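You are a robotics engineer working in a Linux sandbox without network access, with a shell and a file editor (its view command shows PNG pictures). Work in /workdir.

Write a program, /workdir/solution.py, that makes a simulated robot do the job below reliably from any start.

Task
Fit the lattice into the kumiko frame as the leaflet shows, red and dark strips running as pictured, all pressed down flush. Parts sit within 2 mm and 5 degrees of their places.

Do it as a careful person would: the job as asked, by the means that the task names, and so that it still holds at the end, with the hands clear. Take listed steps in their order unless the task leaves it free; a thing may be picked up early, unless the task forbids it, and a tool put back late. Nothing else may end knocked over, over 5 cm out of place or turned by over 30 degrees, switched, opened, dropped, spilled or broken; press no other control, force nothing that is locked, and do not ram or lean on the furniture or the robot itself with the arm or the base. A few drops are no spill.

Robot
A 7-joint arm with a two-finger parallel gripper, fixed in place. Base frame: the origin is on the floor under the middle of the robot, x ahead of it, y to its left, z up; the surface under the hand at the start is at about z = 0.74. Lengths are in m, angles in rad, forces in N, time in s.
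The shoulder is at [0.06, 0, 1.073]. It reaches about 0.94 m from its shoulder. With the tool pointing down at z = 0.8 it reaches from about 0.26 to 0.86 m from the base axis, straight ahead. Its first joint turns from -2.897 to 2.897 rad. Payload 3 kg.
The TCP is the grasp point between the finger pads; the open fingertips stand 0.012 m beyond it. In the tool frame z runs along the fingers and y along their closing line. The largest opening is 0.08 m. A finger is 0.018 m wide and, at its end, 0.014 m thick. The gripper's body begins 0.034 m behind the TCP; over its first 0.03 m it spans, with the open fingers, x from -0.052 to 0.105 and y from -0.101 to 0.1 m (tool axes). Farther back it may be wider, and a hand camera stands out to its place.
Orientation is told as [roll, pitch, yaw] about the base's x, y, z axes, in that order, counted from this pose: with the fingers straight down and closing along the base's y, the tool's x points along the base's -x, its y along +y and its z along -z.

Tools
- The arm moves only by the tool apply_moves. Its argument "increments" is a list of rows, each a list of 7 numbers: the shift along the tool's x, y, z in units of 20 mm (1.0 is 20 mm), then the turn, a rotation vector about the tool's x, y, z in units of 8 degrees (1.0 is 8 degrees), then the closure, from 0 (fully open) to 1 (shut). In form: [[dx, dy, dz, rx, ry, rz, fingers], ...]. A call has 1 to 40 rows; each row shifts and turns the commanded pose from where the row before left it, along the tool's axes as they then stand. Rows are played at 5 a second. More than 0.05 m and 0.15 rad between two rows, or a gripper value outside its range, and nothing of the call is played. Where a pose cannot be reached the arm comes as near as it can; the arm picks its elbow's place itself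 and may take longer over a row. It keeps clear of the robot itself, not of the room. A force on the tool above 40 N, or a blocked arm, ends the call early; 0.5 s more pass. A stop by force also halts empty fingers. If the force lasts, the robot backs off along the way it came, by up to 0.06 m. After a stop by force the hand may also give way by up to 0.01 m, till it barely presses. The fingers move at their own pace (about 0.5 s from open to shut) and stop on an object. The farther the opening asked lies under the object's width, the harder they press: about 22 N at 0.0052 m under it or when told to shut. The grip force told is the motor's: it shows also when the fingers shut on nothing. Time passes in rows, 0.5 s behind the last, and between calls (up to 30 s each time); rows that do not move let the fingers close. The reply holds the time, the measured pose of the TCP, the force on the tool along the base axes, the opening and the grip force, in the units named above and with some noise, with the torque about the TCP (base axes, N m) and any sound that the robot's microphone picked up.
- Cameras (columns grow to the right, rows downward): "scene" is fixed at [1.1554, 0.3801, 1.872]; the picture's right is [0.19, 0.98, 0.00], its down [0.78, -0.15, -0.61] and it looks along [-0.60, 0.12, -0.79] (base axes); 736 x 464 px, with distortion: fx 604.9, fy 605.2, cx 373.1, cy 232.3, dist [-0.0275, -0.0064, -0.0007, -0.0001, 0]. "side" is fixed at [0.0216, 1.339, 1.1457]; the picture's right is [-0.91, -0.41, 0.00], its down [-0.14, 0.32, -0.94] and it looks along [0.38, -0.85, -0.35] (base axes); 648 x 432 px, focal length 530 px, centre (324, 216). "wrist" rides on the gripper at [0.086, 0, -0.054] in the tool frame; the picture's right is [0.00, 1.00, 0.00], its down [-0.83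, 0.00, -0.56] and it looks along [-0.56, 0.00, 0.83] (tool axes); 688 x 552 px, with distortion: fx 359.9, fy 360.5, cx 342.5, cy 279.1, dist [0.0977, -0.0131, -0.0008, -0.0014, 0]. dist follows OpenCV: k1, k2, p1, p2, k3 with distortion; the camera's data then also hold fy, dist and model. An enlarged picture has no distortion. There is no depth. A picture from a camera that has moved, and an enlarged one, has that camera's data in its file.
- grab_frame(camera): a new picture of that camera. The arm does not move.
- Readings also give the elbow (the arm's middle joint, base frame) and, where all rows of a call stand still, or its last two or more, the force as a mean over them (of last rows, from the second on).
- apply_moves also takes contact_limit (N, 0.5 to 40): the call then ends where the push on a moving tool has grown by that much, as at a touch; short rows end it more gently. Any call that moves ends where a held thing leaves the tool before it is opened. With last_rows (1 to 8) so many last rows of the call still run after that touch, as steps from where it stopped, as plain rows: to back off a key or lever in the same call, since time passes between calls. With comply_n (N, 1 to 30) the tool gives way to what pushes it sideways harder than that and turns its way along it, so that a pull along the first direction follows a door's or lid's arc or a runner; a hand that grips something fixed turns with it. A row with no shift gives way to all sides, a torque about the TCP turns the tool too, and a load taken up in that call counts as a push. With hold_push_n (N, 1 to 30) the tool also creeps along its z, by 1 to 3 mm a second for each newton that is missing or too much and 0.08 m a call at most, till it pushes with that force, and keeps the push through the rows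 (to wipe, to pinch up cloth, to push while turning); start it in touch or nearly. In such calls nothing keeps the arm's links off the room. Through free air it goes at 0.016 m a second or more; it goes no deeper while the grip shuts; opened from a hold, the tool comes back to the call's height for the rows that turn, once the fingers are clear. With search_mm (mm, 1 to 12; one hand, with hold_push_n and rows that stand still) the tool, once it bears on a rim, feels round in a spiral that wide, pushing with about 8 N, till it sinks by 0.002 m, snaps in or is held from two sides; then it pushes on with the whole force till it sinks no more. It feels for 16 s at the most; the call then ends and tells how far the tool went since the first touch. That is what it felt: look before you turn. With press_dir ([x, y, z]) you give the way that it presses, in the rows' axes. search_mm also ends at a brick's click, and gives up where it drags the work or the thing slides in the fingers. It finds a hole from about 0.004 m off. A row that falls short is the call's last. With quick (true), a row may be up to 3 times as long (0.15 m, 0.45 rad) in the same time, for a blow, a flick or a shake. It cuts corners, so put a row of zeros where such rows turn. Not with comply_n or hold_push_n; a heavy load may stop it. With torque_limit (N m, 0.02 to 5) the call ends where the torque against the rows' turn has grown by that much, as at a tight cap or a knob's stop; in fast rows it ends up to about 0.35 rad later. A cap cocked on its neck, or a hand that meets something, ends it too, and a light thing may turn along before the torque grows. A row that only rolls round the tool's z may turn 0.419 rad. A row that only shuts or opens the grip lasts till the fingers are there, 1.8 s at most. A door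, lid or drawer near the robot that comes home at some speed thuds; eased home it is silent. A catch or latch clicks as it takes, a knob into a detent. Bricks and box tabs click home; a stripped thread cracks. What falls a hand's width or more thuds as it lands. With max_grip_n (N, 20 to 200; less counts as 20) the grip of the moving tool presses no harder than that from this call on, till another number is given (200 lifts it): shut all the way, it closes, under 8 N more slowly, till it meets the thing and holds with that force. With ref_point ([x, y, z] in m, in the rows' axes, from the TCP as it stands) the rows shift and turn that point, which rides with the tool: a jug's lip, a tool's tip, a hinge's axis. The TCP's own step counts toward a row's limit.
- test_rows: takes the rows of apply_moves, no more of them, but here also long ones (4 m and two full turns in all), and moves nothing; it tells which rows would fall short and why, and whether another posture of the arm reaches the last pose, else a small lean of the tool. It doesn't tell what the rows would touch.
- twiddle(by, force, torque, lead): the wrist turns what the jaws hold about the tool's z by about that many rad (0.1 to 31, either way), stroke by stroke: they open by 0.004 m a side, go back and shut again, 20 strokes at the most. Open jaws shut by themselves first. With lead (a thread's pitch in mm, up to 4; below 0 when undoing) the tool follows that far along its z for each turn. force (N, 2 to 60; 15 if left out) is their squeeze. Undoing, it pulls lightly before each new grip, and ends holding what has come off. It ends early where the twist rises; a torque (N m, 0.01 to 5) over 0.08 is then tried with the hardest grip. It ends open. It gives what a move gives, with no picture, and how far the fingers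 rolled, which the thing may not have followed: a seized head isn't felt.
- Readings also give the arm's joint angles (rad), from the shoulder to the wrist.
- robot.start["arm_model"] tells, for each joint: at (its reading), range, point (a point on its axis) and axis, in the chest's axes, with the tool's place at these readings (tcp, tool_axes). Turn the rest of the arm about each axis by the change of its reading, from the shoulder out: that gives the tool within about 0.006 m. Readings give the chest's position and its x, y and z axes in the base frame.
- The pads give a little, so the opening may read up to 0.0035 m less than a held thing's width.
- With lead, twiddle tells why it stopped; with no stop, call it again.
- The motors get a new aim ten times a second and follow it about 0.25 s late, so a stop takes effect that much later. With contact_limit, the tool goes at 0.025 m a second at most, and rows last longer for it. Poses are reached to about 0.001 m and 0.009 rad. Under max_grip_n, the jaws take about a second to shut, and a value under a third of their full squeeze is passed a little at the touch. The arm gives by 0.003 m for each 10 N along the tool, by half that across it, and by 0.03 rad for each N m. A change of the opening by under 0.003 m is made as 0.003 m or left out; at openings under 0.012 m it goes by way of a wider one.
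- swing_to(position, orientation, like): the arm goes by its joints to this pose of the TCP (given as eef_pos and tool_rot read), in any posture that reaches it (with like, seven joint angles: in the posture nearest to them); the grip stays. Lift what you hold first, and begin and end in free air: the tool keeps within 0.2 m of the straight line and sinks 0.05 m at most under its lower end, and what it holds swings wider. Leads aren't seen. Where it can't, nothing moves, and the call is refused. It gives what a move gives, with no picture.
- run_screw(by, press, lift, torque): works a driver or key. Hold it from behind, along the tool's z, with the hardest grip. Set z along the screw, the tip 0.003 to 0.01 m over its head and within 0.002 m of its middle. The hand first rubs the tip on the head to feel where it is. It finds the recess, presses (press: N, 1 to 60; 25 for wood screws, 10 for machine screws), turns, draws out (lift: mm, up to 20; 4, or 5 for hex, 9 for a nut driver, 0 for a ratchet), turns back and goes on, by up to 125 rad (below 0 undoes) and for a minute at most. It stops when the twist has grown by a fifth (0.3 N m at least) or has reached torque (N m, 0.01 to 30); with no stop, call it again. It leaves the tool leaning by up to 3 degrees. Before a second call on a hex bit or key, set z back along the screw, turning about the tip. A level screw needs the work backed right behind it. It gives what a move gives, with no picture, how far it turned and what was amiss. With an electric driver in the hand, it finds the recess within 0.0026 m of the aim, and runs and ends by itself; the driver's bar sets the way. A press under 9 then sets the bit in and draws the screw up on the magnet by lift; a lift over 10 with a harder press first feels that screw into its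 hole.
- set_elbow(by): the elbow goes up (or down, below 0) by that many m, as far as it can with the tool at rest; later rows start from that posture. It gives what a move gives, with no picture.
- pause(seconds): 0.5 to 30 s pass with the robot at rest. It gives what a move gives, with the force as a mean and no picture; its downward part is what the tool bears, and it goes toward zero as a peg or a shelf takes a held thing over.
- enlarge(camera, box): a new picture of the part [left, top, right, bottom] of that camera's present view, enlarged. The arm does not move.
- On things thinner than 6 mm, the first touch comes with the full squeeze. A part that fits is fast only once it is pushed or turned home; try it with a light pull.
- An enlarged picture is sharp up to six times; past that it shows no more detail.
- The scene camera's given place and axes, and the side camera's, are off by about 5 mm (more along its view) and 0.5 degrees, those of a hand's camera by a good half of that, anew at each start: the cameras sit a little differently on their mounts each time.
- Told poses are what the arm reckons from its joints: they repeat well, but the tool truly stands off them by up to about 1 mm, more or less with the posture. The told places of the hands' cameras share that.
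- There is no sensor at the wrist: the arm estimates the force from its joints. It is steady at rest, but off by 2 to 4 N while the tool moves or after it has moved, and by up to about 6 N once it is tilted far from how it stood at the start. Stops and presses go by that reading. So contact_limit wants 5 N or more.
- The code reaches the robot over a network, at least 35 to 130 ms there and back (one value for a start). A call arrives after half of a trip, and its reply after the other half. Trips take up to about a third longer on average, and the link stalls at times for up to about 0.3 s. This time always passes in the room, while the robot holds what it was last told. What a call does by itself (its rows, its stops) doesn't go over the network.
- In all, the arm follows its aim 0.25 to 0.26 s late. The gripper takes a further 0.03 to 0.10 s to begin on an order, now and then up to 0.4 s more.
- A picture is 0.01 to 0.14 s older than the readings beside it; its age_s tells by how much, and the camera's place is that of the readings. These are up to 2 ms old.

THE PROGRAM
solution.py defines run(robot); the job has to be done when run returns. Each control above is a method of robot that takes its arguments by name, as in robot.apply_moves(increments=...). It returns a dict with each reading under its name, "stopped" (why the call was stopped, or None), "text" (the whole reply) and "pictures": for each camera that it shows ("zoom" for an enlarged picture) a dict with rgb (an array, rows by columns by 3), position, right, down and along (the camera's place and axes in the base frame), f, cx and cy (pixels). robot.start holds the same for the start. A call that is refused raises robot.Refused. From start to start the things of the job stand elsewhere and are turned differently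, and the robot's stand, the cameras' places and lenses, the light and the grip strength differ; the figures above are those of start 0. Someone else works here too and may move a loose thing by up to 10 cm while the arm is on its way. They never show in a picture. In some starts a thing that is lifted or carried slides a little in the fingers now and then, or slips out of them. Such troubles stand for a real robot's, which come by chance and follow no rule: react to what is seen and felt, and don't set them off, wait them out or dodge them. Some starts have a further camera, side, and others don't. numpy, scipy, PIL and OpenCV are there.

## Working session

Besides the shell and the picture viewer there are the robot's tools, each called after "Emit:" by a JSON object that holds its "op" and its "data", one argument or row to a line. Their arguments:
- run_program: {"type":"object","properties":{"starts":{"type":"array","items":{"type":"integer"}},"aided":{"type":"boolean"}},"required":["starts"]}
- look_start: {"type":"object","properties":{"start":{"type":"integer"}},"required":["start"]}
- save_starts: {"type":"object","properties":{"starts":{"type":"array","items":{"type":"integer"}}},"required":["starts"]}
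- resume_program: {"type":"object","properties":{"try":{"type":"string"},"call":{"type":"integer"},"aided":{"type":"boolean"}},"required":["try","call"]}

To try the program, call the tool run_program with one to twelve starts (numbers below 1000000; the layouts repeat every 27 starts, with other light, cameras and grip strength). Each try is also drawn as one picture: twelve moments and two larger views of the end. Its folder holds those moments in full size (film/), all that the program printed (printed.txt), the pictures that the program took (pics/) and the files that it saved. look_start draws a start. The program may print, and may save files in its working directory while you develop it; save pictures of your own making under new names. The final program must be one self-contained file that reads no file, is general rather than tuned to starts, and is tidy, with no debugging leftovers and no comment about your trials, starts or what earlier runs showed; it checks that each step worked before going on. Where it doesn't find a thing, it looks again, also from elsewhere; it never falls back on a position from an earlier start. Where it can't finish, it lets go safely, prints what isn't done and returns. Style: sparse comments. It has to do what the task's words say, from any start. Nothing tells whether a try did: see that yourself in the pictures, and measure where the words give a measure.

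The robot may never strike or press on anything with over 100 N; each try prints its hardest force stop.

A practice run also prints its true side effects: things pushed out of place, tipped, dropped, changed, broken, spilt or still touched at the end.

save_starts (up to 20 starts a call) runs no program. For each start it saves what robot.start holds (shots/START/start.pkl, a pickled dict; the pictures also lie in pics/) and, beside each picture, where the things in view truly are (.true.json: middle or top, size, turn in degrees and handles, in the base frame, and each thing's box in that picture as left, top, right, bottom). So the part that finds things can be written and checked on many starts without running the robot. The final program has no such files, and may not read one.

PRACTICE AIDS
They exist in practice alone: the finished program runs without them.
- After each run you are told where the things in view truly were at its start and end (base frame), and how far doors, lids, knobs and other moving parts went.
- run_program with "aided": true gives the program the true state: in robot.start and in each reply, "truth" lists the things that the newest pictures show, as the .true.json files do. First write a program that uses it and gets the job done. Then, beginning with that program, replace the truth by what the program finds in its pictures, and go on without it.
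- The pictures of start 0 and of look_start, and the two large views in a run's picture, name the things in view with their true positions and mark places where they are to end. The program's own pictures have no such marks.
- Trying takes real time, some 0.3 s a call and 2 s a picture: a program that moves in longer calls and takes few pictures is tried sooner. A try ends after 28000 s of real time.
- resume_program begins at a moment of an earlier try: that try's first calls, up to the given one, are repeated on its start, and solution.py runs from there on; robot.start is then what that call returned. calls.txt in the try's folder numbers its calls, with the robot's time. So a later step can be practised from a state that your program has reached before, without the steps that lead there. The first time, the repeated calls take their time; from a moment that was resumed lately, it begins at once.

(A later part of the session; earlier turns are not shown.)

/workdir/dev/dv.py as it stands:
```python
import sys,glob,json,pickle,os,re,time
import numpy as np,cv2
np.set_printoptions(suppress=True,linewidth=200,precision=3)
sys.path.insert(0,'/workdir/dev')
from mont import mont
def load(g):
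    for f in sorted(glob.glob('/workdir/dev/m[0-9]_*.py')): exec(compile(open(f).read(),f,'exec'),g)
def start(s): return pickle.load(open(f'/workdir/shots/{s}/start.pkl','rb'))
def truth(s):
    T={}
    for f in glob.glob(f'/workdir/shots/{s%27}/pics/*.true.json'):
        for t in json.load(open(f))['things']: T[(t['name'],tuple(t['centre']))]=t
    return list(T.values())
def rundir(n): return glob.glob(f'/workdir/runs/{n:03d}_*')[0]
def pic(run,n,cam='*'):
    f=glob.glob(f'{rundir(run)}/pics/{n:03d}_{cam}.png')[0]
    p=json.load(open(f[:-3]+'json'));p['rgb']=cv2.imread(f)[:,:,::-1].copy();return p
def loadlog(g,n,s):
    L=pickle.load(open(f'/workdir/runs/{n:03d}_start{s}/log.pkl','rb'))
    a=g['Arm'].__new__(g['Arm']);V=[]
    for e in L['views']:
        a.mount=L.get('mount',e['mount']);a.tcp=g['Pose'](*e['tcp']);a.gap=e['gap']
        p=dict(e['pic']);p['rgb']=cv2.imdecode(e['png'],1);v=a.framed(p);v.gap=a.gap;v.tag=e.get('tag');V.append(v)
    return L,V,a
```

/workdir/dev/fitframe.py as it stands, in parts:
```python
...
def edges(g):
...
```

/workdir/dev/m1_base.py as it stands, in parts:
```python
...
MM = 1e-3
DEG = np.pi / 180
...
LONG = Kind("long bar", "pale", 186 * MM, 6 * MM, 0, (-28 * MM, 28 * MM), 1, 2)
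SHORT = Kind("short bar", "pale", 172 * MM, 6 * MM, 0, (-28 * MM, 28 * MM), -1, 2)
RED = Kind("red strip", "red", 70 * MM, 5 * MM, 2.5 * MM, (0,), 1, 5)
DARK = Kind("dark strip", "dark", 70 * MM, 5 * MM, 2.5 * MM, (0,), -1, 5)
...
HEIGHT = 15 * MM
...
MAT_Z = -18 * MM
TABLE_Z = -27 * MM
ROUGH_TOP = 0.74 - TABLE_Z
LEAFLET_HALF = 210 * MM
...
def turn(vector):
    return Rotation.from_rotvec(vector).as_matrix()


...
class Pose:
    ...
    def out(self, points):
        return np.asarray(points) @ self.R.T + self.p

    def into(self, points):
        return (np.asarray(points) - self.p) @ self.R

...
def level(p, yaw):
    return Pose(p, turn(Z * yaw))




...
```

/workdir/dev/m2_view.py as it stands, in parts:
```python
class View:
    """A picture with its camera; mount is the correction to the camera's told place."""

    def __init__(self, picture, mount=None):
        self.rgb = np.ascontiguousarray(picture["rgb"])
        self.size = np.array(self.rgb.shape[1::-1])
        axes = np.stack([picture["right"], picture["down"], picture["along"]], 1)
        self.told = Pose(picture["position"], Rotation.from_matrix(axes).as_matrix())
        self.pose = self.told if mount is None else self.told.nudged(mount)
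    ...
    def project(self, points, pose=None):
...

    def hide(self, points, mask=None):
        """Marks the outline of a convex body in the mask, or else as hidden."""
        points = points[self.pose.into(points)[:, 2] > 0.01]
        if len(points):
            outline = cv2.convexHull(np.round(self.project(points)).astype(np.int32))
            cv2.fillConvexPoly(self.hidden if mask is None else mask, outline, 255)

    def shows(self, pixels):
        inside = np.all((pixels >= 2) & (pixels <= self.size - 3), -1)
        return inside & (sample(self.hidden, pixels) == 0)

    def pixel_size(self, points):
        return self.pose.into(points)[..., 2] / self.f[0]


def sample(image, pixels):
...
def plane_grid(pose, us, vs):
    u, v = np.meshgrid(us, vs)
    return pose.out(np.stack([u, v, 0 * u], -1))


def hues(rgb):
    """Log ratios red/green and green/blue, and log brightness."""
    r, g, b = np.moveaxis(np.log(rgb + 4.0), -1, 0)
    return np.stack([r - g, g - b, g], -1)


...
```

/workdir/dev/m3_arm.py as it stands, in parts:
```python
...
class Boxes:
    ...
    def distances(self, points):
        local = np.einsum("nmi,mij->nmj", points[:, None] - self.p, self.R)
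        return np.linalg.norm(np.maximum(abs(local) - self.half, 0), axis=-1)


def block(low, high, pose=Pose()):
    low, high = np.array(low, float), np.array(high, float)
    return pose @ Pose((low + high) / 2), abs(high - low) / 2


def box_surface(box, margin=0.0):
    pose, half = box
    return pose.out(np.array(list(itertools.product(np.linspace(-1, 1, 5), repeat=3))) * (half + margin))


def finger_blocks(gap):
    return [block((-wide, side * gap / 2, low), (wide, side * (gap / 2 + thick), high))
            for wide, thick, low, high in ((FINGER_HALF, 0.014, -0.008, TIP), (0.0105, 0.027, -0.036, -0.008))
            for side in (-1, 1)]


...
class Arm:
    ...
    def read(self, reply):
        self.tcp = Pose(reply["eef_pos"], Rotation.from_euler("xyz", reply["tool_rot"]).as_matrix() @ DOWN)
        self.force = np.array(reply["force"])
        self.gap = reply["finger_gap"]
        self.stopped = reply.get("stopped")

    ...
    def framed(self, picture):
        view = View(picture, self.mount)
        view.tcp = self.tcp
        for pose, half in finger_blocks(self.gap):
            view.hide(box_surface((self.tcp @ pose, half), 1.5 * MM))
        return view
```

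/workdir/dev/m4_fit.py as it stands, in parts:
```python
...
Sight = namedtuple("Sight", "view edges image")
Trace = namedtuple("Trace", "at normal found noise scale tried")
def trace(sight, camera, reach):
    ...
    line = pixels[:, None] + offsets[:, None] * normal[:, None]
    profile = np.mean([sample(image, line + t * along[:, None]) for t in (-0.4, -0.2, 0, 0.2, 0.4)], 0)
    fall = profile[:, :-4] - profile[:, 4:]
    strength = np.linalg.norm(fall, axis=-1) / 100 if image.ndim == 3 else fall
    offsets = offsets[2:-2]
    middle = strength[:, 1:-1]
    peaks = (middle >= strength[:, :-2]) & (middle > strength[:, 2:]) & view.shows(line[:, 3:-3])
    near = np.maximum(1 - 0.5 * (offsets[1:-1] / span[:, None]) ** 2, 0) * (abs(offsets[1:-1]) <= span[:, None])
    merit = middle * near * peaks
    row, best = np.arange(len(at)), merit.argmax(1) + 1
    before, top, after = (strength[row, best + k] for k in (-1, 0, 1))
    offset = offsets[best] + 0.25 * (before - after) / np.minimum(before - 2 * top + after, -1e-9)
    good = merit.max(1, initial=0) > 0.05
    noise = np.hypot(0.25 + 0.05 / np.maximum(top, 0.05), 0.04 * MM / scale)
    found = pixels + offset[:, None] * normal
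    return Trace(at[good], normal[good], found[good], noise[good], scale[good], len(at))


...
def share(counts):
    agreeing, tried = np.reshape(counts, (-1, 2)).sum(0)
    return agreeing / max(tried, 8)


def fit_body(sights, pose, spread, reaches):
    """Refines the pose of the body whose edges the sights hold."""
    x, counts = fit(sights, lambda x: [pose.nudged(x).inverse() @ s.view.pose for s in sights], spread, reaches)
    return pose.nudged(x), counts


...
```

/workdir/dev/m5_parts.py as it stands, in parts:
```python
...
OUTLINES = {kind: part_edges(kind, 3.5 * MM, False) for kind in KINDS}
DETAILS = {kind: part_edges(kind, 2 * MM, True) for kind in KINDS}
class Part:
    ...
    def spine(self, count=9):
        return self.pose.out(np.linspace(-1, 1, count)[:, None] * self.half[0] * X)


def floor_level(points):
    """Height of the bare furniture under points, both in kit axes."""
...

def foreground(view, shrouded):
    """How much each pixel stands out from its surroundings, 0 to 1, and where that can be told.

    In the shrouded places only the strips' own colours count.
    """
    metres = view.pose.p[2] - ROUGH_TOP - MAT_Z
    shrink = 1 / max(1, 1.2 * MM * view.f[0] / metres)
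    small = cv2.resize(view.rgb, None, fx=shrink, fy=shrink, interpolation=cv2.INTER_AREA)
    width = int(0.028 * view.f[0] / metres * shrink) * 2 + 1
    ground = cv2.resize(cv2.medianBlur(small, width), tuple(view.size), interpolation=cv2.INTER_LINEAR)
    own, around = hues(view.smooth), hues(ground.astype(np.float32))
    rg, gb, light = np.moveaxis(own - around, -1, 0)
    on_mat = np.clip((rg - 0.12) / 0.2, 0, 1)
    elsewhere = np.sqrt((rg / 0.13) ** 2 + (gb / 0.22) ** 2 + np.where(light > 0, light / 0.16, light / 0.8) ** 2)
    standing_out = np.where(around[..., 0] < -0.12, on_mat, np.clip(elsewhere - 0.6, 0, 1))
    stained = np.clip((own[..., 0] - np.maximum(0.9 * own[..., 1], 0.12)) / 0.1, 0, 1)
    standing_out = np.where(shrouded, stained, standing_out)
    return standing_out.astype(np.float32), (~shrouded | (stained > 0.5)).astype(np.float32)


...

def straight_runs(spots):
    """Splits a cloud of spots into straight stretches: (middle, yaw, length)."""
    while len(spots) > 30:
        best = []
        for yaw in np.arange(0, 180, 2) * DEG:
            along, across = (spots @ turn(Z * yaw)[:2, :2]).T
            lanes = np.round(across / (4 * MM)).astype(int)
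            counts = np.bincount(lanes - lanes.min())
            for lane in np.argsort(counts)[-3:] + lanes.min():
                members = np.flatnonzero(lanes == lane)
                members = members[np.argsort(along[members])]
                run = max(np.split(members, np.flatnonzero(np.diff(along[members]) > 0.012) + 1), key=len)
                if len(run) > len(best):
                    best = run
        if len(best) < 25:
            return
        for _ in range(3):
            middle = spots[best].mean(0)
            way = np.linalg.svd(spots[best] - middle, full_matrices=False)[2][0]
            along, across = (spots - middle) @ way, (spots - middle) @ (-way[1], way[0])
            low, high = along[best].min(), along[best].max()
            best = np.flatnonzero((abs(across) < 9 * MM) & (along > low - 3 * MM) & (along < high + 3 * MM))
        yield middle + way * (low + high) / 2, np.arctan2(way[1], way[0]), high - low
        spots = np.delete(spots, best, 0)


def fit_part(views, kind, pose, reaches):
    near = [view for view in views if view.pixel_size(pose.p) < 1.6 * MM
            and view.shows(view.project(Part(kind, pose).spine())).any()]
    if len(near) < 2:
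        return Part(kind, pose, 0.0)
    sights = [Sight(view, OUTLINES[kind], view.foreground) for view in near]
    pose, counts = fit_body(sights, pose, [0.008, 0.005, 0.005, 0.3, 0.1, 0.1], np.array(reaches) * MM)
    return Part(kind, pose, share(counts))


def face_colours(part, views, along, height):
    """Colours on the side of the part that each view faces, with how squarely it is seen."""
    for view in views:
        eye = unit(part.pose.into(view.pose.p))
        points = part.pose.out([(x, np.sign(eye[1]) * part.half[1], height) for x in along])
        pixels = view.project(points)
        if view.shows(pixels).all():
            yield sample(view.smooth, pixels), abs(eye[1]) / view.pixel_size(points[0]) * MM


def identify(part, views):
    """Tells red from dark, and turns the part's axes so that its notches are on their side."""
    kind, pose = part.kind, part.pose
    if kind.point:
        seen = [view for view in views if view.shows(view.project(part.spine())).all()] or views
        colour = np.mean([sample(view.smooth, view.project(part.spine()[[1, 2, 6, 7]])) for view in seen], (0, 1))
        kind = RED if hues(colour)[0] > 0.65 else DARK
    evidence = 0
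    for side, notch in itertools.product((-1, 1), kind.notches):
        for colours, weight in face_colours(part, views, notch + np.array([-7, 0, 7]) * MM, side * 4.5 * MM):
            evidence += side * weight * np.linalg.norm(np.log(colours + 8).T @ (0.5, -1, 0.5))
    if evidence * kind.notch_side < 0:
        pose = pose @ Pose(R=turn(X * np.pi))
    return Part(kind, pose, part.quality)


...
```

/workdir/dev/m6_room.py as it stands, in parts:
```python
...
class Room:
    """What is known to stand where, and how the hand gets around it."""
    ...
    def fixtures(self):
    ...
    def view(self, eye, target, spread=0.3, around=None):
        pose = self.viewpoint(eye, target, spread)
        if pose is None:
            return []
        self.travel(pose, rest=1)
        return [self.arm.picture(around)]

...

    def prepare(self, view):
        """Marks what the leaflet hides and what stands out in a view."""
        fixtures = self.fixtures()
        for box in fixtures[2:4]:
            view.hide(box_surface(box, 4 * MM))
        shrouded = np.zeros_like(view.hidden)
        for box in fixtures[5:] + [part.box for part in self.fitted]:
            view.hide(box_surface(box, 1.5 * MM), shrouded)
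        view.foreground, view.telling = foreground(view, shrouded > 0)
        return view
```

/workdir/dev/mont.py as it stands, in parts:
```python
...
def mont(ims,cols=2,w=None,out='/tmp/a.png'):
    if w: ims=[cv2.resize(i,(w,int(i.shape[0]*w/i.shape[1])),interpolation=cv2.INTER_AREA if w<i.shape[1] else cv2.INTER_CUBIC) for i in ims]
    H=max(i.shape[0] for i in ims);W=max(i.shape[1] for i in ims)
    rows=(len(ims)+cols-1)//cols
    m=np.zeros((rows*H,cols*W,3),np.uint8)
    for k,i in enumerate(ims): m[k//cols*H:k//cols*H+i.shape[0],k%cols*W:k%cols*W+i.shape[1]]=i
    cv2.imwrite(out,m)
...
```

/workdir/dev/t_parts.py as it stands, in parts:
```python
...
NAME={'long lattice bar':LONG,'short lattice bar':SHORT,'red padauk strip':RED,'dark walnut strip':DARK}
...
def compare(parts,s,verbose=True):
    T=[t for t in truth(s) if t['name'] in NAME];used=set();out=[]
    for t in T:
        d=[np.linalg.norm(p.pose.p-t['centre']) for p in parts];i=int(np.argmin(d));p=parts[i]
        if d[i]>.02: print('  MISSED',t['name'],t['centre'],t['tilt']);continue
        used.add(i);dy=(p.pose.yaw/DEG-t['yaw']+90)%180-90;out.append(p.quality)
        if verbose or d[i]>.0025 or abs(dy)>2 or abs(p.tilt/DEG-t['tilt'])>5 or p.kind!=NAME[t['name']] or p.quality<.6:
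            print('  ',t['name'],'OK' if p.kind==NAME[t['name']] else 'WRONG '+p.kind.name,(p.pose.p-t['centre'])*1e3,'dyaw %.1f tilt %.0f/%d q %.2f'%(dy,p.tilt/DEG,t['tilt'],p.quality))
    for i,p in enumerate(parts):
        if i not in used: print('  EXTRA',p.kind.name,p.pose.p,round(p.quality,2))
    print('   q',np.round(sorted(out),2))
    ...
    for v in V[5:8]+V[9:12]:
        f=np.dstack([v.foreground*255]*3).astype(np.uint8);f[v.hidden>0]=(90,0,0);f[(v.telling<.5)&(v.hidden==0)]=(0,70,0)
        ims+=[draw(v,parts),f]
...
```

View /tmp/a.png

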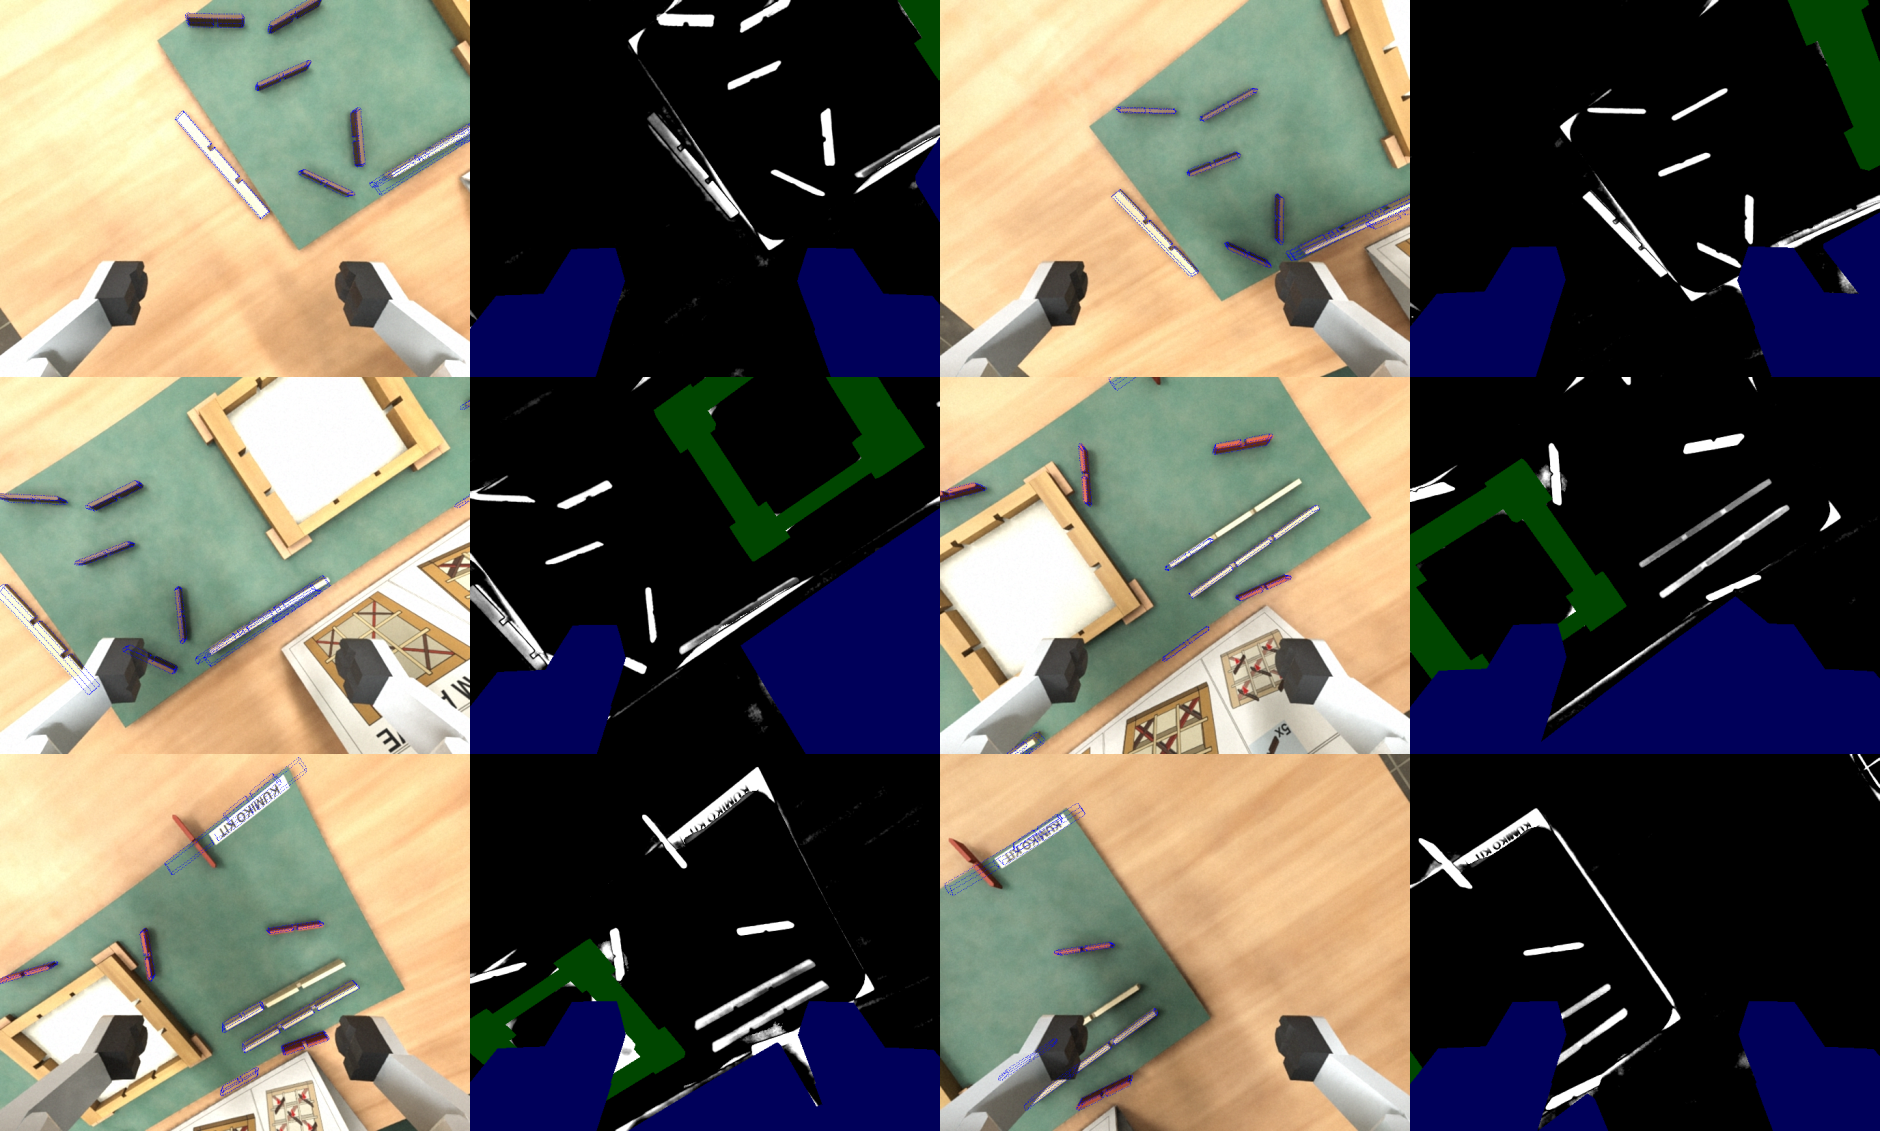

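```bash
cd /workdir/dev; cat > /tmp/c.py <<'E'
import sys;sys.path.insert(0,'/workdir/dev')
from t_parts import *
def backdrop(view, own, region):
    step=4
    small, inside = own[::step, ::step], region[::step, ::step]
    if inside.sum()<20: return own*0
    typical=np.median(small[inside],0)
    ground=np.broadcast_to(typical,small.shape)
    width=0.012*view.f[0]/(view.pose.p[2]-.75)/step
    for tol in (2,1.3,1):
        w=(inside&(np.linalg.norm((small-ground)/(0.07,0.1,0.3),axis=-1)<tol)).astype(np.float32)[...,None]+0*small
        ground=(cv2.GaussianBlur(w*small,(0,0),width)+.002*typical)/(cv2.GaussianBlur(w,(0,0),width)+.002)
    return cv2.resize(ground.astype(np.float32),tuple(view.size))
D={}
for n,s in [(9,18),(9,10)]+[(10,s) for s in (29,30,53,36,43,49,51,48)]:
    L,V,a=loadlog(globals(),n,s);room=Room(a);room.kit=k=Pose(*L['kit']);room.leaflet=Pose(*L['leaflet'])
    P=[]
    for t in truth(s):
        if t['name'] in NAME and t['tilt'] in (0,90): P.append(Part(NAME[t['name']],level(t['centre'],t['yaw']*DEG)@Pose(R=turn(X*t['tilt']*DEG))))
    allp=[level(t['centre'],t['yaw']*DEG) for t in truth(s) if t['name'] in NAME];allk=[NAME[t['name']] for t in truth(s) if t['name'] in NAME]
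    for v in V:
        fx=room.fixtures()
        for b in fx[2:4]: v.hide(box_surface(b,4*MM))
        z=lambda:np.zeros_like(v.hidden)
        mat,matall,fr,any_,tab=z(),z(),z(),z(),z()
        v.hide(box_surface(block((-.398,-.148,MAT_Z),(.398,.168,MAT_Z),k)),mat);v.hide(box_surface(fx[1],2*MM),matall);v.hide(box_surface(block((-.48,-.22,TABLE_Z),(.48,.2,TABLE_Z),k)),tab)
        for b in fx[4:]: v.hide(box_surface(b,1.5*MM),fr)
        v.hide(box_surface(block((-.4,-.15,MAT_Z),(-.28,-.11,MAT_Z),k)),fr)
        for p,kk in zip(allp,allk): v.hide(box_surface((p,np.array([kk.length/2+.002,.007,.009]))),any_)
        own=hues(v.smooth).astype(np.float32);ok=(v.hidden==0)&(fr==0)
        R={'mat':ok&(mat>0),'table':ok&(matall==0)&(tab>0)}
        B={r:backdrop(v,own,m) for r,m in R.items()}
        for r,m in R.items():
            def add(c,mm):
                f=np.c_[(own-B[r])[mm],own[mm]]
                if len(f): D.setdefault((r,c),[]).append(f[::(7 if c=='bg' else 1)])
            add('bg',m&(any_==0))
            for p in P:
                q=z();v.hide(box_surface((p.pose,p.half-[.004,.0019,.002])),q);add(p.kind.colour,m&(q>0))
D={k:np.concatenate(x) for k,x in D.items()}
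col={'bg':(0,1,0),'pale':(0,1,1),'red':(0,0,1),'dark':(1,.3,0)}
ims=[]
for r in ('mat','table'):
  for (i,j,rg) in ((0,2,[[-.6,2],[-3,2]]),(0,1,[[-.6,2],[-1,1]]),(1,2,[[-1,1],[-3,2]])):
    im=np.zeros((400,500,3))
    for c in col:
        if (r,c) in D:
            H=np.histogram2d(D[r,c][:,j],D[r,c][:,i],(400,500),[rg[1],rg[0]])[0];im+=(np.log1p(H)/np.log1p(H.max()))[...,None]**.8*col[c]
    im=(np.clip(im[::-1],0,1)*255).astype(np.uint8).copy()
    for t in np.arange(-3,2.1,.5):
        x=int((t-rg[0][0])/(rg[0][1]-rg[0][0])*500);y=400-int((t-rg[1][0])/(rg[1][1]-rg[1][0])*400)
        cv2.line(im,(x,0),(x,400),(60,60,60));cv2.line(im,(0,y),(500,y),(60,60,60));cv2.putText(im,str(t),(x,395),0,.35,(255,255,255));cv2.putText(im,str(t),(0,y),0,.35,(255,255,255))
    cv2.putText(im,f'{r} x={"rg gb light".split()[i]} y={"rg gb light".split()[j]}',(150,15),0,.5,(255,255,255));ims.append(im)
mont(ims,3);pickle.dump(D,open('/tmp/D.pkl','wb'))
E
rm -f /tmp/a.png; python3 /tmp/c.py
```

```text
(no output)
```

View /tmp/a.png

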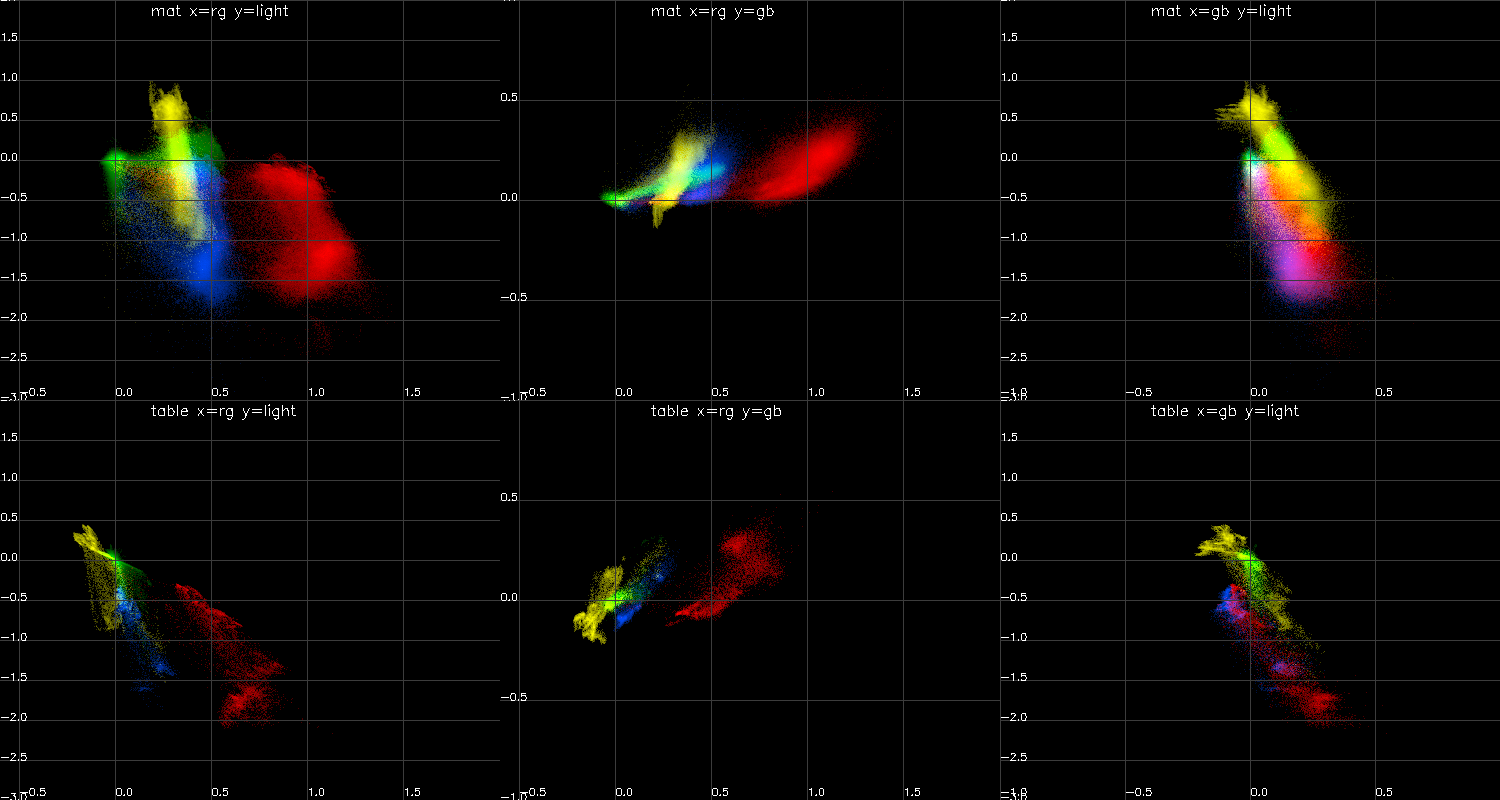

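```bash
cd /workdir/dev; python3 - <<'E'
s=open('m2_view.py').read()
a=s.index('    def hide(');b=s.index('    def shows(')
s=s[:a]+'''    def covered(self, boxes, margin=0.0):
        """The pixels that the boxes cover."""
        mask = np.zeros(self.rgb.shape[:2], np.uint8)
        for pose, half in boxes:
            points = pose.out(BOX_GRID * (half + margin))
            local = self.pose.into(points)
            ahead = local[:, 2] > 0.01
            if ahead.any():
                flat = (local[ahead, :2] / local[ahead, 2:]).astype(np.float32)
                ring = points[ahead][cv2.convexHull(flat, returnPoints=False)[:, 0]]
                ring = np.linspace(ring, np.roll(ring, -1, 0), 16, axis=1).reshape(-1, 3)
                cv2.fillPoly(mask, [np.round(self.project(ring) * 8).astype(np.int32)], 255, shift=3)
        return mask > 0

    def hide(self, boxes, margin=0.0):
        self.hidden[self.covered(boxes, margin)] = 255

'''+s[b:]
s=s.replace('class View:','BOX_GRID = np.array(list(itertools.product(np.linspace(-1, 1, 7), repeat=3)))\n\n\nclass View:',1)
open('m2_view.py','w').write(s)
s=open('m3_arm.py').read()
a=s.index('def box_surface');b=s.index('def finger_blocks')
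s=s[:a]+s[b:]
s=s.replace('''        for pose, half in finger_blocks(self.gap):
            view.hide(box_surface((self.tcp @ pose, half), 1.5 * MM))
''','''        view.hide([(self.tcp @ pose, half) for pose, half in finger_blocks(self.gap)], 1.5 * MM)
''')
open('m3_arm.py','w').write(s)
s=open('m4_fit.py').read()
s=s.replace("return Trace(at[good], normal[good], found[good], noise[good], scale[good], len(at))",
"tried = good | np.isfinite(strength[:, len(offsets) // 2])\n    return Trace(at[good], normal[good], found[good], noise[good], scale[good], tried.sum())")
s=s.replace("    merit = middle * near * peaks\n","    merit = np.where(peaks, middle * near, 0)\n")
open('m4_fit.py','w').write(s)
s=open('m1_base.py').read()
s=s.replace("ROUGH_TOP =","LABEL = np.array([[-397, -146], [-285, -116]]) * MM\nROUGH_TOP =")
open('m1_base.py','w').write(s)

s=open('m5_parts.py').read()
a=s.index('def foreground');b=s.index('def straight_runs')
s=s[:a]+'''def ramp(values, low, high):
    return np.clip((values - low) / (high - low), 0, 1)


def against_ground(view, own, region):
    """Hues less those of the bare surface that fills the region."""
    small, inside = own[::4, ::4], region[::4, ::4]
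    if inside.sum() < 20:
        return np.zeros_like(own)
    ground = typical = np.median(small[inside], 0)
    width = 0.003 * view.f[0] / (view.pose.p[2] - ROUGH_TOP - MAT_Z)
    for tolerance in (2, 1.3, 1):
        bare = inside & (np.linalg.norm((small - ground) / (0.07, 0.1, 0.3), axis=-1) < tolerance)
        sums = cv2.GaussianBlur(np.dstack([small, 1 + 0 * bare]).astype(np.float32) * bare[..., None], (0, 0), width)
        ground = (sums[..., :3] + 0.002 * typical) / (sums[..., 3:] + 0.002)
    return own - cv2.resize(ground, tuple(view.size))


def mark_foreground(view, mat, table, paper, wood):
    """Stores how much each pixel looks like a bar and like a strip; on wood a bar can't be told."""
    own = hues(view.smooth).astype(np.float32)
    clear = (view.hidden == 0) & ~wood
    rg, gb, light = np.moveaxis(against_ground(view, own, mat & clear & ~paper), -1, 0)
    on_mat = ramp(rg + 0.15 * np.maximum(light, 0), 0.08, 0.26)
    rg, gb, light = np.moveaxis(against_ground(view, own, table & clear), -1, 0)
    on_table = ramp(np.hypot(rg + 0.2 * light, gb + 0.25 * light) + 0.3 * np.maximum(light, 0), 0.07, 0.15)
    rg, gb, light = np.moveaxis(against_ground(view, own, paper & clear), -1, 0)
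    on_paper = ramp(rg + gb + 0.15 * np.minimum(light, 0), 0.06, 0.22)
    standing_out = np.select([paper, mat, table], [on_paper, on_mat, on_table], np.minimum(on_mat, on_table))
    stained = ramp(own[..., 0] - 0.6 * own[..., 1], 0.04, 0.16)
    view.bars = np.where(wood, np.nan, standing_out).astype(np.float32)
    view.strips = np.where(wood, stained, standing_out).astype(np.float32)
    view.telling = (~wood | (stained > 0.5)).astype(np.float32)
    view.white = np.percentile(own[::4, ::4, 2], 90)


def solid_spots(views, kit, centre, half):
    """Places, in kit axes, that stand out in every view that shows them."""
    cell = 2 * MM
    flat = plane_grid(Pose(centre * (1, 1, 0)), *(np.arange(-h, h, cell) for h in half))
    floor = floor_level(flat)
    best = np.zeros(floor.shape)
    for rise in (3 * MM, 7 * MM, 12 * MM, 18 * MM):
        points = kit.out(flat + (floor + rise)[..., None] * Z)
        total, seen = 0, 0
        for view in views:
            pixels = view.project(points)
            weight = view.shows(pixels) * sample(view.telling, pixels) * (view.pixel_size(points) < 1.6 * MM)
            total, seen = total + weight * sample(view.strips, pixels), seen + weight
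        best = np.maximum(best, (seen > 1.5) * total / np.maximum(seen, 1))
    return flat[best > 0.72][:, :2]


'''+s[b:]
s=s.replace("Sight(view, OUTLINES[kind], view.foreground)","Sight(view, OUTLINES[kind], view.strips if kind.point else view.bars)")
a=s.index('def identify')
s=s[:a]+'''def colour_of(part, views):
    """Red, dark or pale, by the part's uppermost face."""
    up = part.pose.R[2] * (0, 1, 1)
    face = np.sign(up) * part.half * (abs(up) == abs(up).max())
    points = part.pose.out(np.array([-0.7, -0.55, 0.55, 0.7])[:, None] * part.half * X + face)
    seen = np.concatenate([(hues(sample(view.smooth, pixels)) - (0, 0, view.white))[view.shows(pixels)]
                           for view in views for pixels in [view.project(points)]])
    rg, gb, light = np.median(seen, 0) if len(seen) else (0, 0, 0)
    part.dbg = (rg, gb, light)
    return "red" if rg > 0.55 else "dark" if 2 * (rg - 0.6 * gb) - light > 0.45 else "pale"


def notch_side(part, views):
    """Above zero where the notches show at the part's +z, below zero where at its -z."""
    evidence = 0
    for side, notch in itertools.product((-1, 1), part.kind.notches):
        for colours, weight in face_colours(part, views, notch + np.array([-7, 0, 7]) * MM, side * 4.5 * MM):
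            evidence += side * weight * np.linalg.norm(np.log(colours + 8).T @ (0.5, -1, 0.5))
    return evidence


def guesses(kit, kind, middle, yaw, length):
    """Poses in which a part of this kind could make a stretch."""
    spare = abs(kind.length - length) / 2
    for shift in (0,) if spare < 6 * MM else (-spare, spare):
        line = level((*middle, 0), yaw) @ Pose(X * shift)
        floor = floor_level(Part(kind, line).spine(7)[1:-1])
        for roll, rise in ((0, HEIGHT / 2), (90 * DEG, kind.thick / 2)):
            for base in {floor.max(), floor.mean()}:
                yield kit @ line @ Pose(Z * (base + rise), turn(X * roll))


def find_parts(views, kit, centre, half):
    """The parts that lie within half of centre (kit axes), from views with their foreground marked."""
    found = []
    for stretch in straight_runs(solid_spots(views, kit, centre, half)):
        length = stretch[2]
        if length < 0.035:
            continue
        for kinds in ((RED,),) * int(length < 0.12) + ((LONG, SHORT),):
            part = max((fit_part(views, kind, pose, (7, 5, 3.5, 2.5, 1.5, 1.2))
                        for kind in kinds for pose in guesses(kit, kind, *stretch)), key=lambda p: p.quality)
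            colour = colour_of(part, views)
            if part.quality > 0.4 and (colour == "pale") == (part.kind.colour == "pale"):
                part.kind = DARK if colour == "dark" else part.kind
                if notch_side(part, views) * part.kind.notch_side < 0:
                    part.pose = part.pose @ Pose(R=turn(X * np.pi))
                found.append(part)
                break
    parts = []
    for part in sorted(found, key=lambda p: -p.quality):
        if not parts or np.mean(Boxes([p.box for p in parts]).distances(part.spine()).min(1) < 2 * MM) < 0.4:
            parts.append(part)
    return parts
'''
open('m5_parts.py','w').write(s)
s=open('m6_room.py').read()
a=s.index('    def prepare')
s=s[:a]+'''    def prepare(self, view):
        """Marks what the leaflet hides and what stands out in a view."""
        _, mat, sheet, prop, panel, *oak = self.fixtures()
        view.hide([sheet, prop], 4 * MM)
        top = mat[0] @ Pose(Z * mat[1][2]), (mat[1] - 1.5 * MM) * (1, 1, 0)
        label = block((*LABEL[0], MAT_Z), (*LABEL[1], MAT_Z), self.kit)
        wood = view.covered(oak + [label] + [part.box for part in self.fitted], 1.5 * MM)
        mark_foreground(view, view.covered([top]), ~view.covered([mat], 1.5 * MM), view.covered([panel]), wood)
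        return view
'''
open('m6_room.py','w').write(s)
s=open('t_parts.py').read()
s=s.replace("v.foreground","v.strips").replace("p.quality))","p.quality),np.round(p.dbg,2))").replace("round(p.quality,2))","round(p.quality,2),np.round(p.dbg,2))")
open('t_parts.py','w').write(s)
E
rm -f /tmp/a.png; python3 t_parts.py 9:18
```

```text
18 15 0.5 5.0
   long lattice bar OK [-1.783 -0.561 -0.018] dyaw -0.1 tilt 4/0 q 0.94 [ 0.07  0.23 -0.07]
   short lattice bar OK [-0.409  0.316  0.218] dyaw 0.1 tilt 94/90 q 0.78 [0.   0.14 0.01]
   long lattice bar OK [-0.589  0.201  0.095] dyaw -0.6 tilt 7/0 q 0.88 [0.   0.12 0.  ]
   short lattice bar OK [-1.16   0.918  0.254] dyaw -0.7 tilt 1/0 q 0.80 [0.02 0.21 0.  ]
  MISSED red padauk strip [0.598, 0.136, 0.756] 0
   dark walnut strip OK [-0.224  1.438  1.787] dyaw -0.3 tilt 1/0 q 0.86 [ 0.23  0.21 -0.65]
   red padauk strip OK [-0.359  0.865 -0.939] dyaw 0.9 tilt 10/0 q 0.68 [ 0.58  0.27 -0.75]
   dark walnut strip OK [-0.703  0.796  2.252] dyaw -0.4 tilt 1/0 q 0.87 [ 0.24  0.2  -0.74]
   red padauk strip OK [-1.607 -0.012  2.253] dyaw 1.3 tilt 7/0 q 0.58 [ 0.64  0.26 -0.72]
   dark walnut strip OK [ 0.17  -0.074  0.654] dyaw -1.1 tilt 1/0 q 0.61 [ 0.19  0.17 -0.63]
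   red padauk strip OK [ 0.181 -0.692  0.44 ] dyaw -0.2 tilt 4/0 q 0.79 [ 0.66  0.21 -0.7 ]
   dark walnut strip OK [0.574 0.36  0.107] dyaw -0.7 tilt 2/0 q 0.69 [ 0.21  0.18 -0.55]
   red padauk strip OK [-0.38  -0.346  1.495] dyaw 0.1 tilt 4/0 q 0.82 [ 0.59  0.2  -0.73]
   dark walnut strip OK [ 0.681 -0.349  2.047] dyaw -0.4 tilt 2/0 q 0.61 [ 0.19  0.17 -0.6 ]
  EXTRA short bar [0.306 0.432 0.747] 0.46 [ 0.02  0.24 -0.56]
  EXTRA short bar [0.201 0.526 0.754] 0.42 [ 0.24  0.31 -0.33]
   q [0.58 0.61 0.61 0.68 0.69 0.78 0.79 0.8  0.82 0.86 0.87 0.88 0.94]
```

View /tmp/a.png

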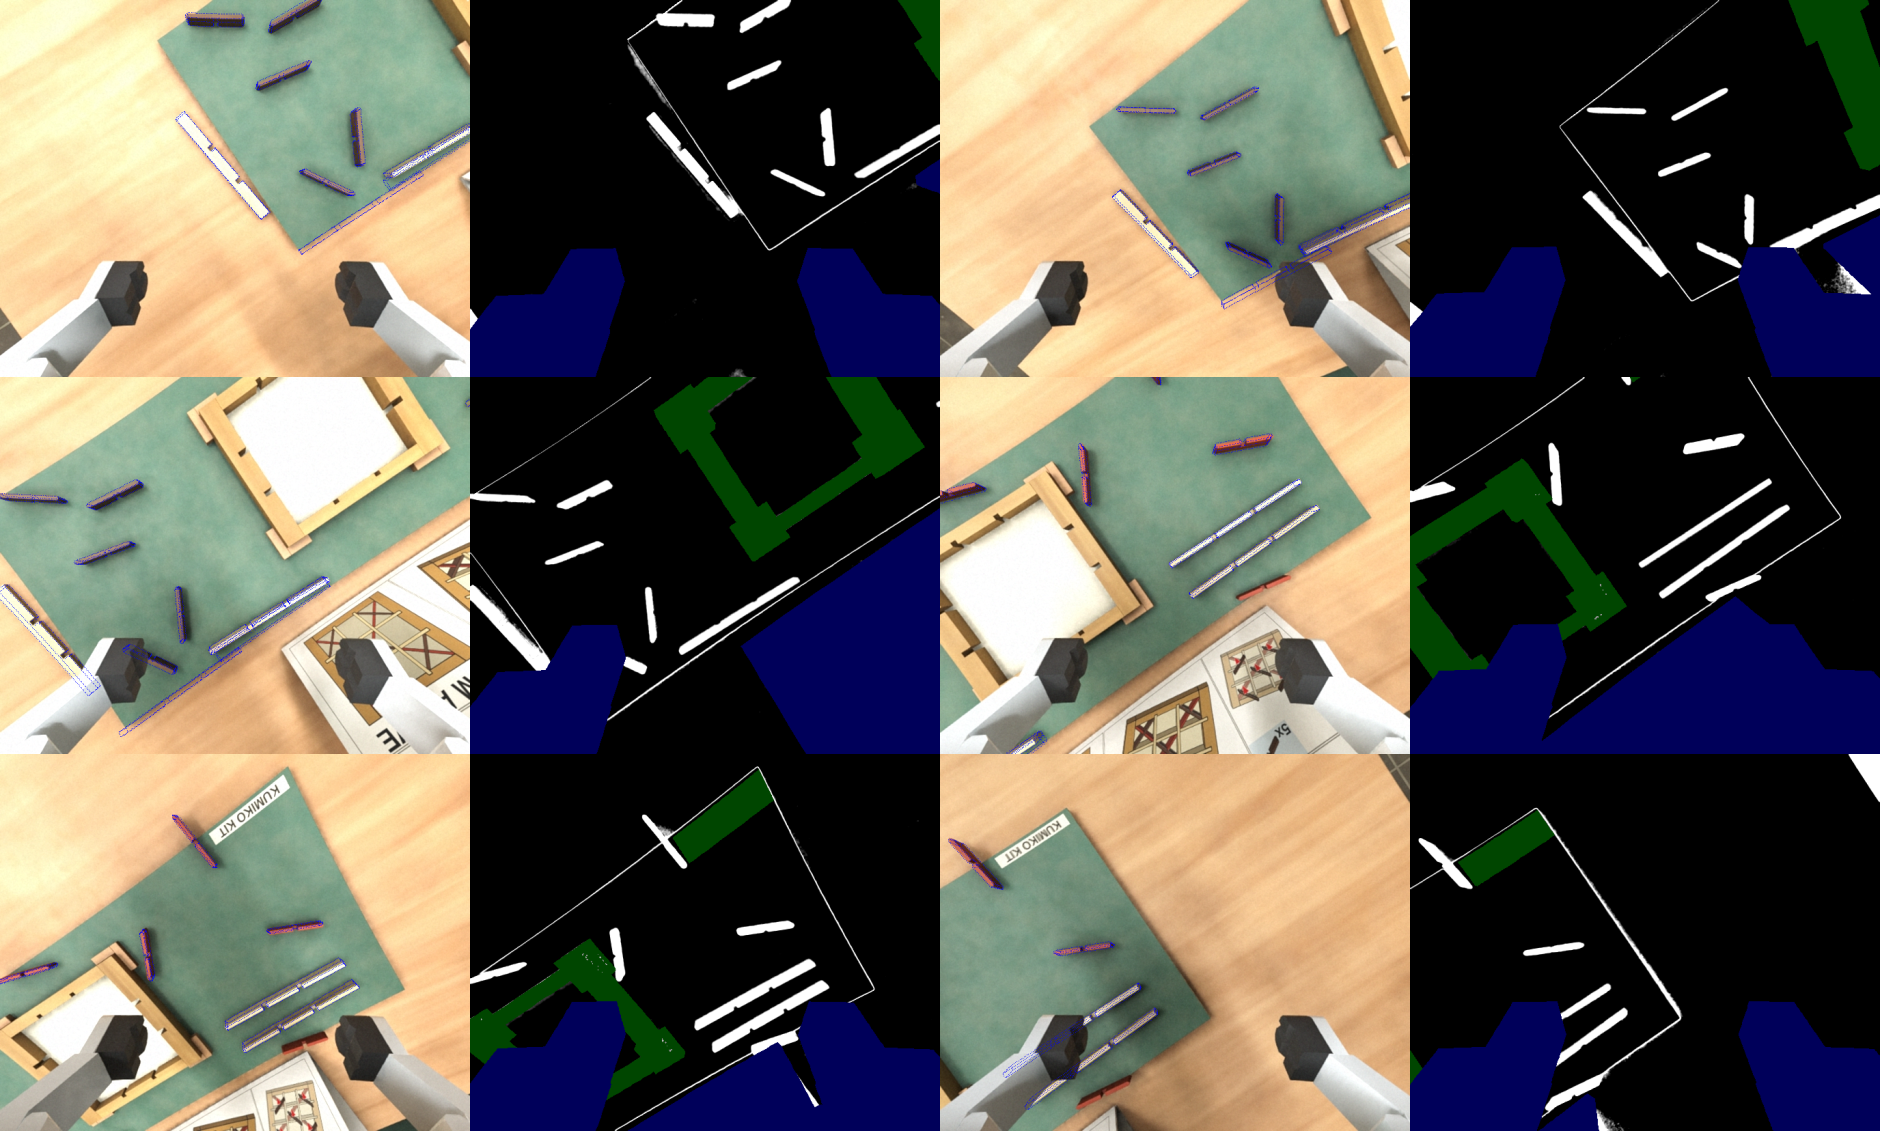

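```bash
cd /workdir/dev; python3 - <<'E'
s=open('m5_parts.py').read()
s=s.replace('''    standing_out = np.select([paper, mat, table], [on_paper, on_mat, on_table], np.minimum(on_mat, on_table))
''','''    either = np.minimum(on_mat, on_table).astype(np.float32)
    width = int(2.2 * MM * view.f[0] / (view.pose.p[2] - ROUGH_TOP - MAT_Z)) * 2 + 1
    either = cv2.morphologyEx(either, cv2.MORPH_OPEN, cv2.getStructuringElement(cv2.MORPH_ELLIPSE, (width, width)))
    standing_out = np.select([paper, mat, table], [on_paper, on_mat, on_table], either)
''')
s=s.replace('"red" if rg > 0.55','"red" if rg > 0.46')
s=s.replace('''                found.append(part)
''','''                found.append(sharpen(part, views))
''')
s=s.replace('''def face_colours(''','''def sharpen(part, views):
    """Refines a part's pose by all its edges."""
    sights = [Sight(view, DETAILS[part.kind], view.smooth) for view in views if view.pixel_size(part.pose.p) < 1.3 * MM]
    if len(sights) < 2:
        return part
    pose, counts = fit_body(sights, part.pose, [0.002, 0.002, 0.002, 0.15, 0.03, 0.03], np.array([2, 1.5, 1, 0.7]) * MM)
    p = Part(part.kind, pose, part.quality); p.dbg = (*part.dbg, share(counts))
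    return p


def face_colours(''')
open('m5_parts.py','w').write(s)
s=open('m6_room.py').read()
s=s.replace("(mat[1] - 1.5 * MM) * (1, 1, 0)","(mat[1] - 3 * MM) * (1, 1, 0)").replace("~view.covered([mat], 1.5 * MM)","~view.covered([mat], 3 * MM)")
open('m6_room.py','w').write(s)
E
python3 t_parts.py 9:18 9:10 10:29 10:30 10:53 10:36 10:43 10:49 10:51 10:48
```

```text
18 14 0.5 3.3
   red padauk strip OK [-0.736 -0.203  0.911] dyaw 0.0 tilt 1/0 q 0.59 [ 0.64  0.26 -0.72  0.85]
   q [0.59 0.61 0.61 0.67 0.68 0.77 0.78 0.8  0.8  0.81 0.86 0.87 0.88 0.94]
10 15 0.4 3.8
   dark walnut strip OK [ 0.838 -0.63   0.319] dyaw -0.3 tilt 91/90 q 0.60 [ 0.29  0.24 -0.74  0.77]
   red padauk strip OK [ 0.466 -0.14   0.873] dyaw -0.5 tilt 1/0 q 0.59 [ 0.65  0.24 -0.78  0.83]
   red padauk strip OK [1.201 0.049 2.458] dyaw -0.2 tilt 1/0 q 0.73 [ 0.51  0.17 -0.73  0.83]
  EXTRA red strip [ 0.509 -0.086  0.752] 0.45 [ 0.83  0.48 -1.91  0.52]
   q [0.59 0.6  0.71 0.71 0.71 0.71 0.73 0.75 0.79 0.8  0.86 0.87 0.89 0.91]
29 14 0.4 5.3
   short lattice bar OK [ 0.399 -0.008  0.557] dyaw -0.7 tilt 99/100 q 0.49 [ 0.09  0.23 -0.08  0.76]
   q [0.49 0.66 0.7  0.71 0.71 0.72 0.74 0.75 0.77 0.78 0.79 0.85 0.88 0.92]
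30 14 0.4 3.9
   short lattice bar OK [0.522 1.599 0.054] dyaw -0.7 tilt 106/101 q 0.52 [ 0.12  0.31 -0.09  0.75]
   red padauk strip OK [0.16  0.574 0.8  ] dyaw -0.3 tilt 0/0 q 0.55 [ 0.71  0.28 -0.89  0.78]
   red padauk strip OK [-0.112 -0.851 -0.47 ] dyaw -0.4 tilt 1/0 q 0.59 [ 0.72  0.31 -0.91  0.67]
   red padauk strip OK [0.202 0.898 0.432] dyaw -0.1 tilt 1/0 q 0.60 [ 0.65  0.24 -0.86  0.87]
   q [0.52 0.55 0.59 0.6  0.65 0.66 0.68 0.69 0.76 0.76 0.88 0.89 0.9  0.9 ]
53 14 0.5 4.2
   red padauk strip OK [ 0.066 -0.598 -0.205] dyaw 0.3 tilt 0/0 q 0.53 [ 0.65  0.27 -0.84  0.86]
   q [0.53 0.68 0.7  0.71 0.76 0.77 0.78 0.8  0.81 0.82 0.82 0.85 0.86 0.99]
36 15 0.4 4.0
   red padauk strip OK [ 0.342 -1.463  0.058] dyaw -0.3 tilt 0/0 q 0.51 [ 0.69  0.26 -0.9   0.89]
  EXTRA dark strip [0.108 0.62  0.757] 0.52 [ 0.25  0.24 -0.91  0.6 ]
   q [0.51 0.67 0.68 0.72 0.72 0.72 0.73 0.73 0.75 0.79 0.82 0.84 0.98 0.99]
43 14 0.4 3.0
   dark walnut strip OK [-0.569  0.294 -5.216] dyaw 1.8 tilt 94/97 q 0.57 [ 0.24  0.21 -0.72  0.54]
   q [0.57 0.64 0.64 0.65 0.67 0.67 0.69 0.7  0.71 0.71 0.8  0.82 0.84 0.84]
49 15 0.4 5.6
   dark walnut strip OK [-0.7   -0.199 -2.027] dyaw 0.2 tilt 80/100 q 0.55 [ 0.26  0.21 -0.7   0.69]
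  EXTRA dark strip [0.895 0.174 0.741] 0.61 [ 0.22  0.39 -0.72  0.64]
   q [0.55 0.6  0.64 0.66 0.69 0.75 0.75 0.77 0.77 0.81 0.83 0.85 0.85 0.93]
51 15 0.5 4.2
   long lattice bar OK [ 0.565 -0.485 -1.637] dyaw -1.2 tilt 8/10 q 0.51 [ 0.07  0.18 -0.03  0.72]
   dark walnut strip OK [-0.863 -0.093  2.906] dyaw -0.4 tilt 1/0 q 0.86 [ 0.22  0.16 -0.63  0.88]
  EXTRA short bar [ 0.843 -0.454  0.748] 0.48 [ 0.09  0.23 -0.1   0.62]
   q [0.51 0.61 0.67 0.7  0.71 0.71 0.73 0.76 0.78 0.82 0.85 0.86 0.87 0.91]
48 14 0.5 3.7
   short lattice bar OK [-0.462  0.289  2.3  ] dyaw -0.8 tilt 6/0 q 0.47 [0.1  0.22 0.01 0.54]
   short lattice bar OK [1.162 0.103 0.141] dyaw 0.5 tilt 10/0 q 0.63 [0.09 0.19 0.09 0.47]
   dark walnut strip OK [ 2.018 -1.67  -0.047] dyaw 0.1 tilt 1/0 q 0.64 [ 0.26  0.19 -0.71  0.67]
   red padauk strip OK [-0.364 -0.278  1.647] dyaw 0.4 tilt 9/0 q 0.65 [ 0.67  0.26 -0.82  0.51]
   dark walnut strip OK [ 0.935  0.511 -0.715] dyaw -0.5 tilt 2/0 q 0.56 [ 0.29  0.22 -0.71  0.64]
   red padauk strip OK [ 0.273 -0.899  0.821] dyaw 0.4 tilt 2/0 q 0.60 [ 0.66  0.21 -0.76  0.68]
   dark walnut strip OK [ 1.626 -0.44   1.417] dyaw -0.0 tilt 1/0 q 0.54 [ 0.23  0.18 -0.64  0.63]
   dark walnut strip OK [ 1.792 -1.655 -0.911] dyaw 0.1 tilt 3/0 q 0.64 [ 0.22  0.18 -0.61  0.65]
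   q [0.47 0.54 0.56 0.6  0.63 0.64 0.64 0.65 0.66 0.68 0.68 0.77 0.82 0.83]
```

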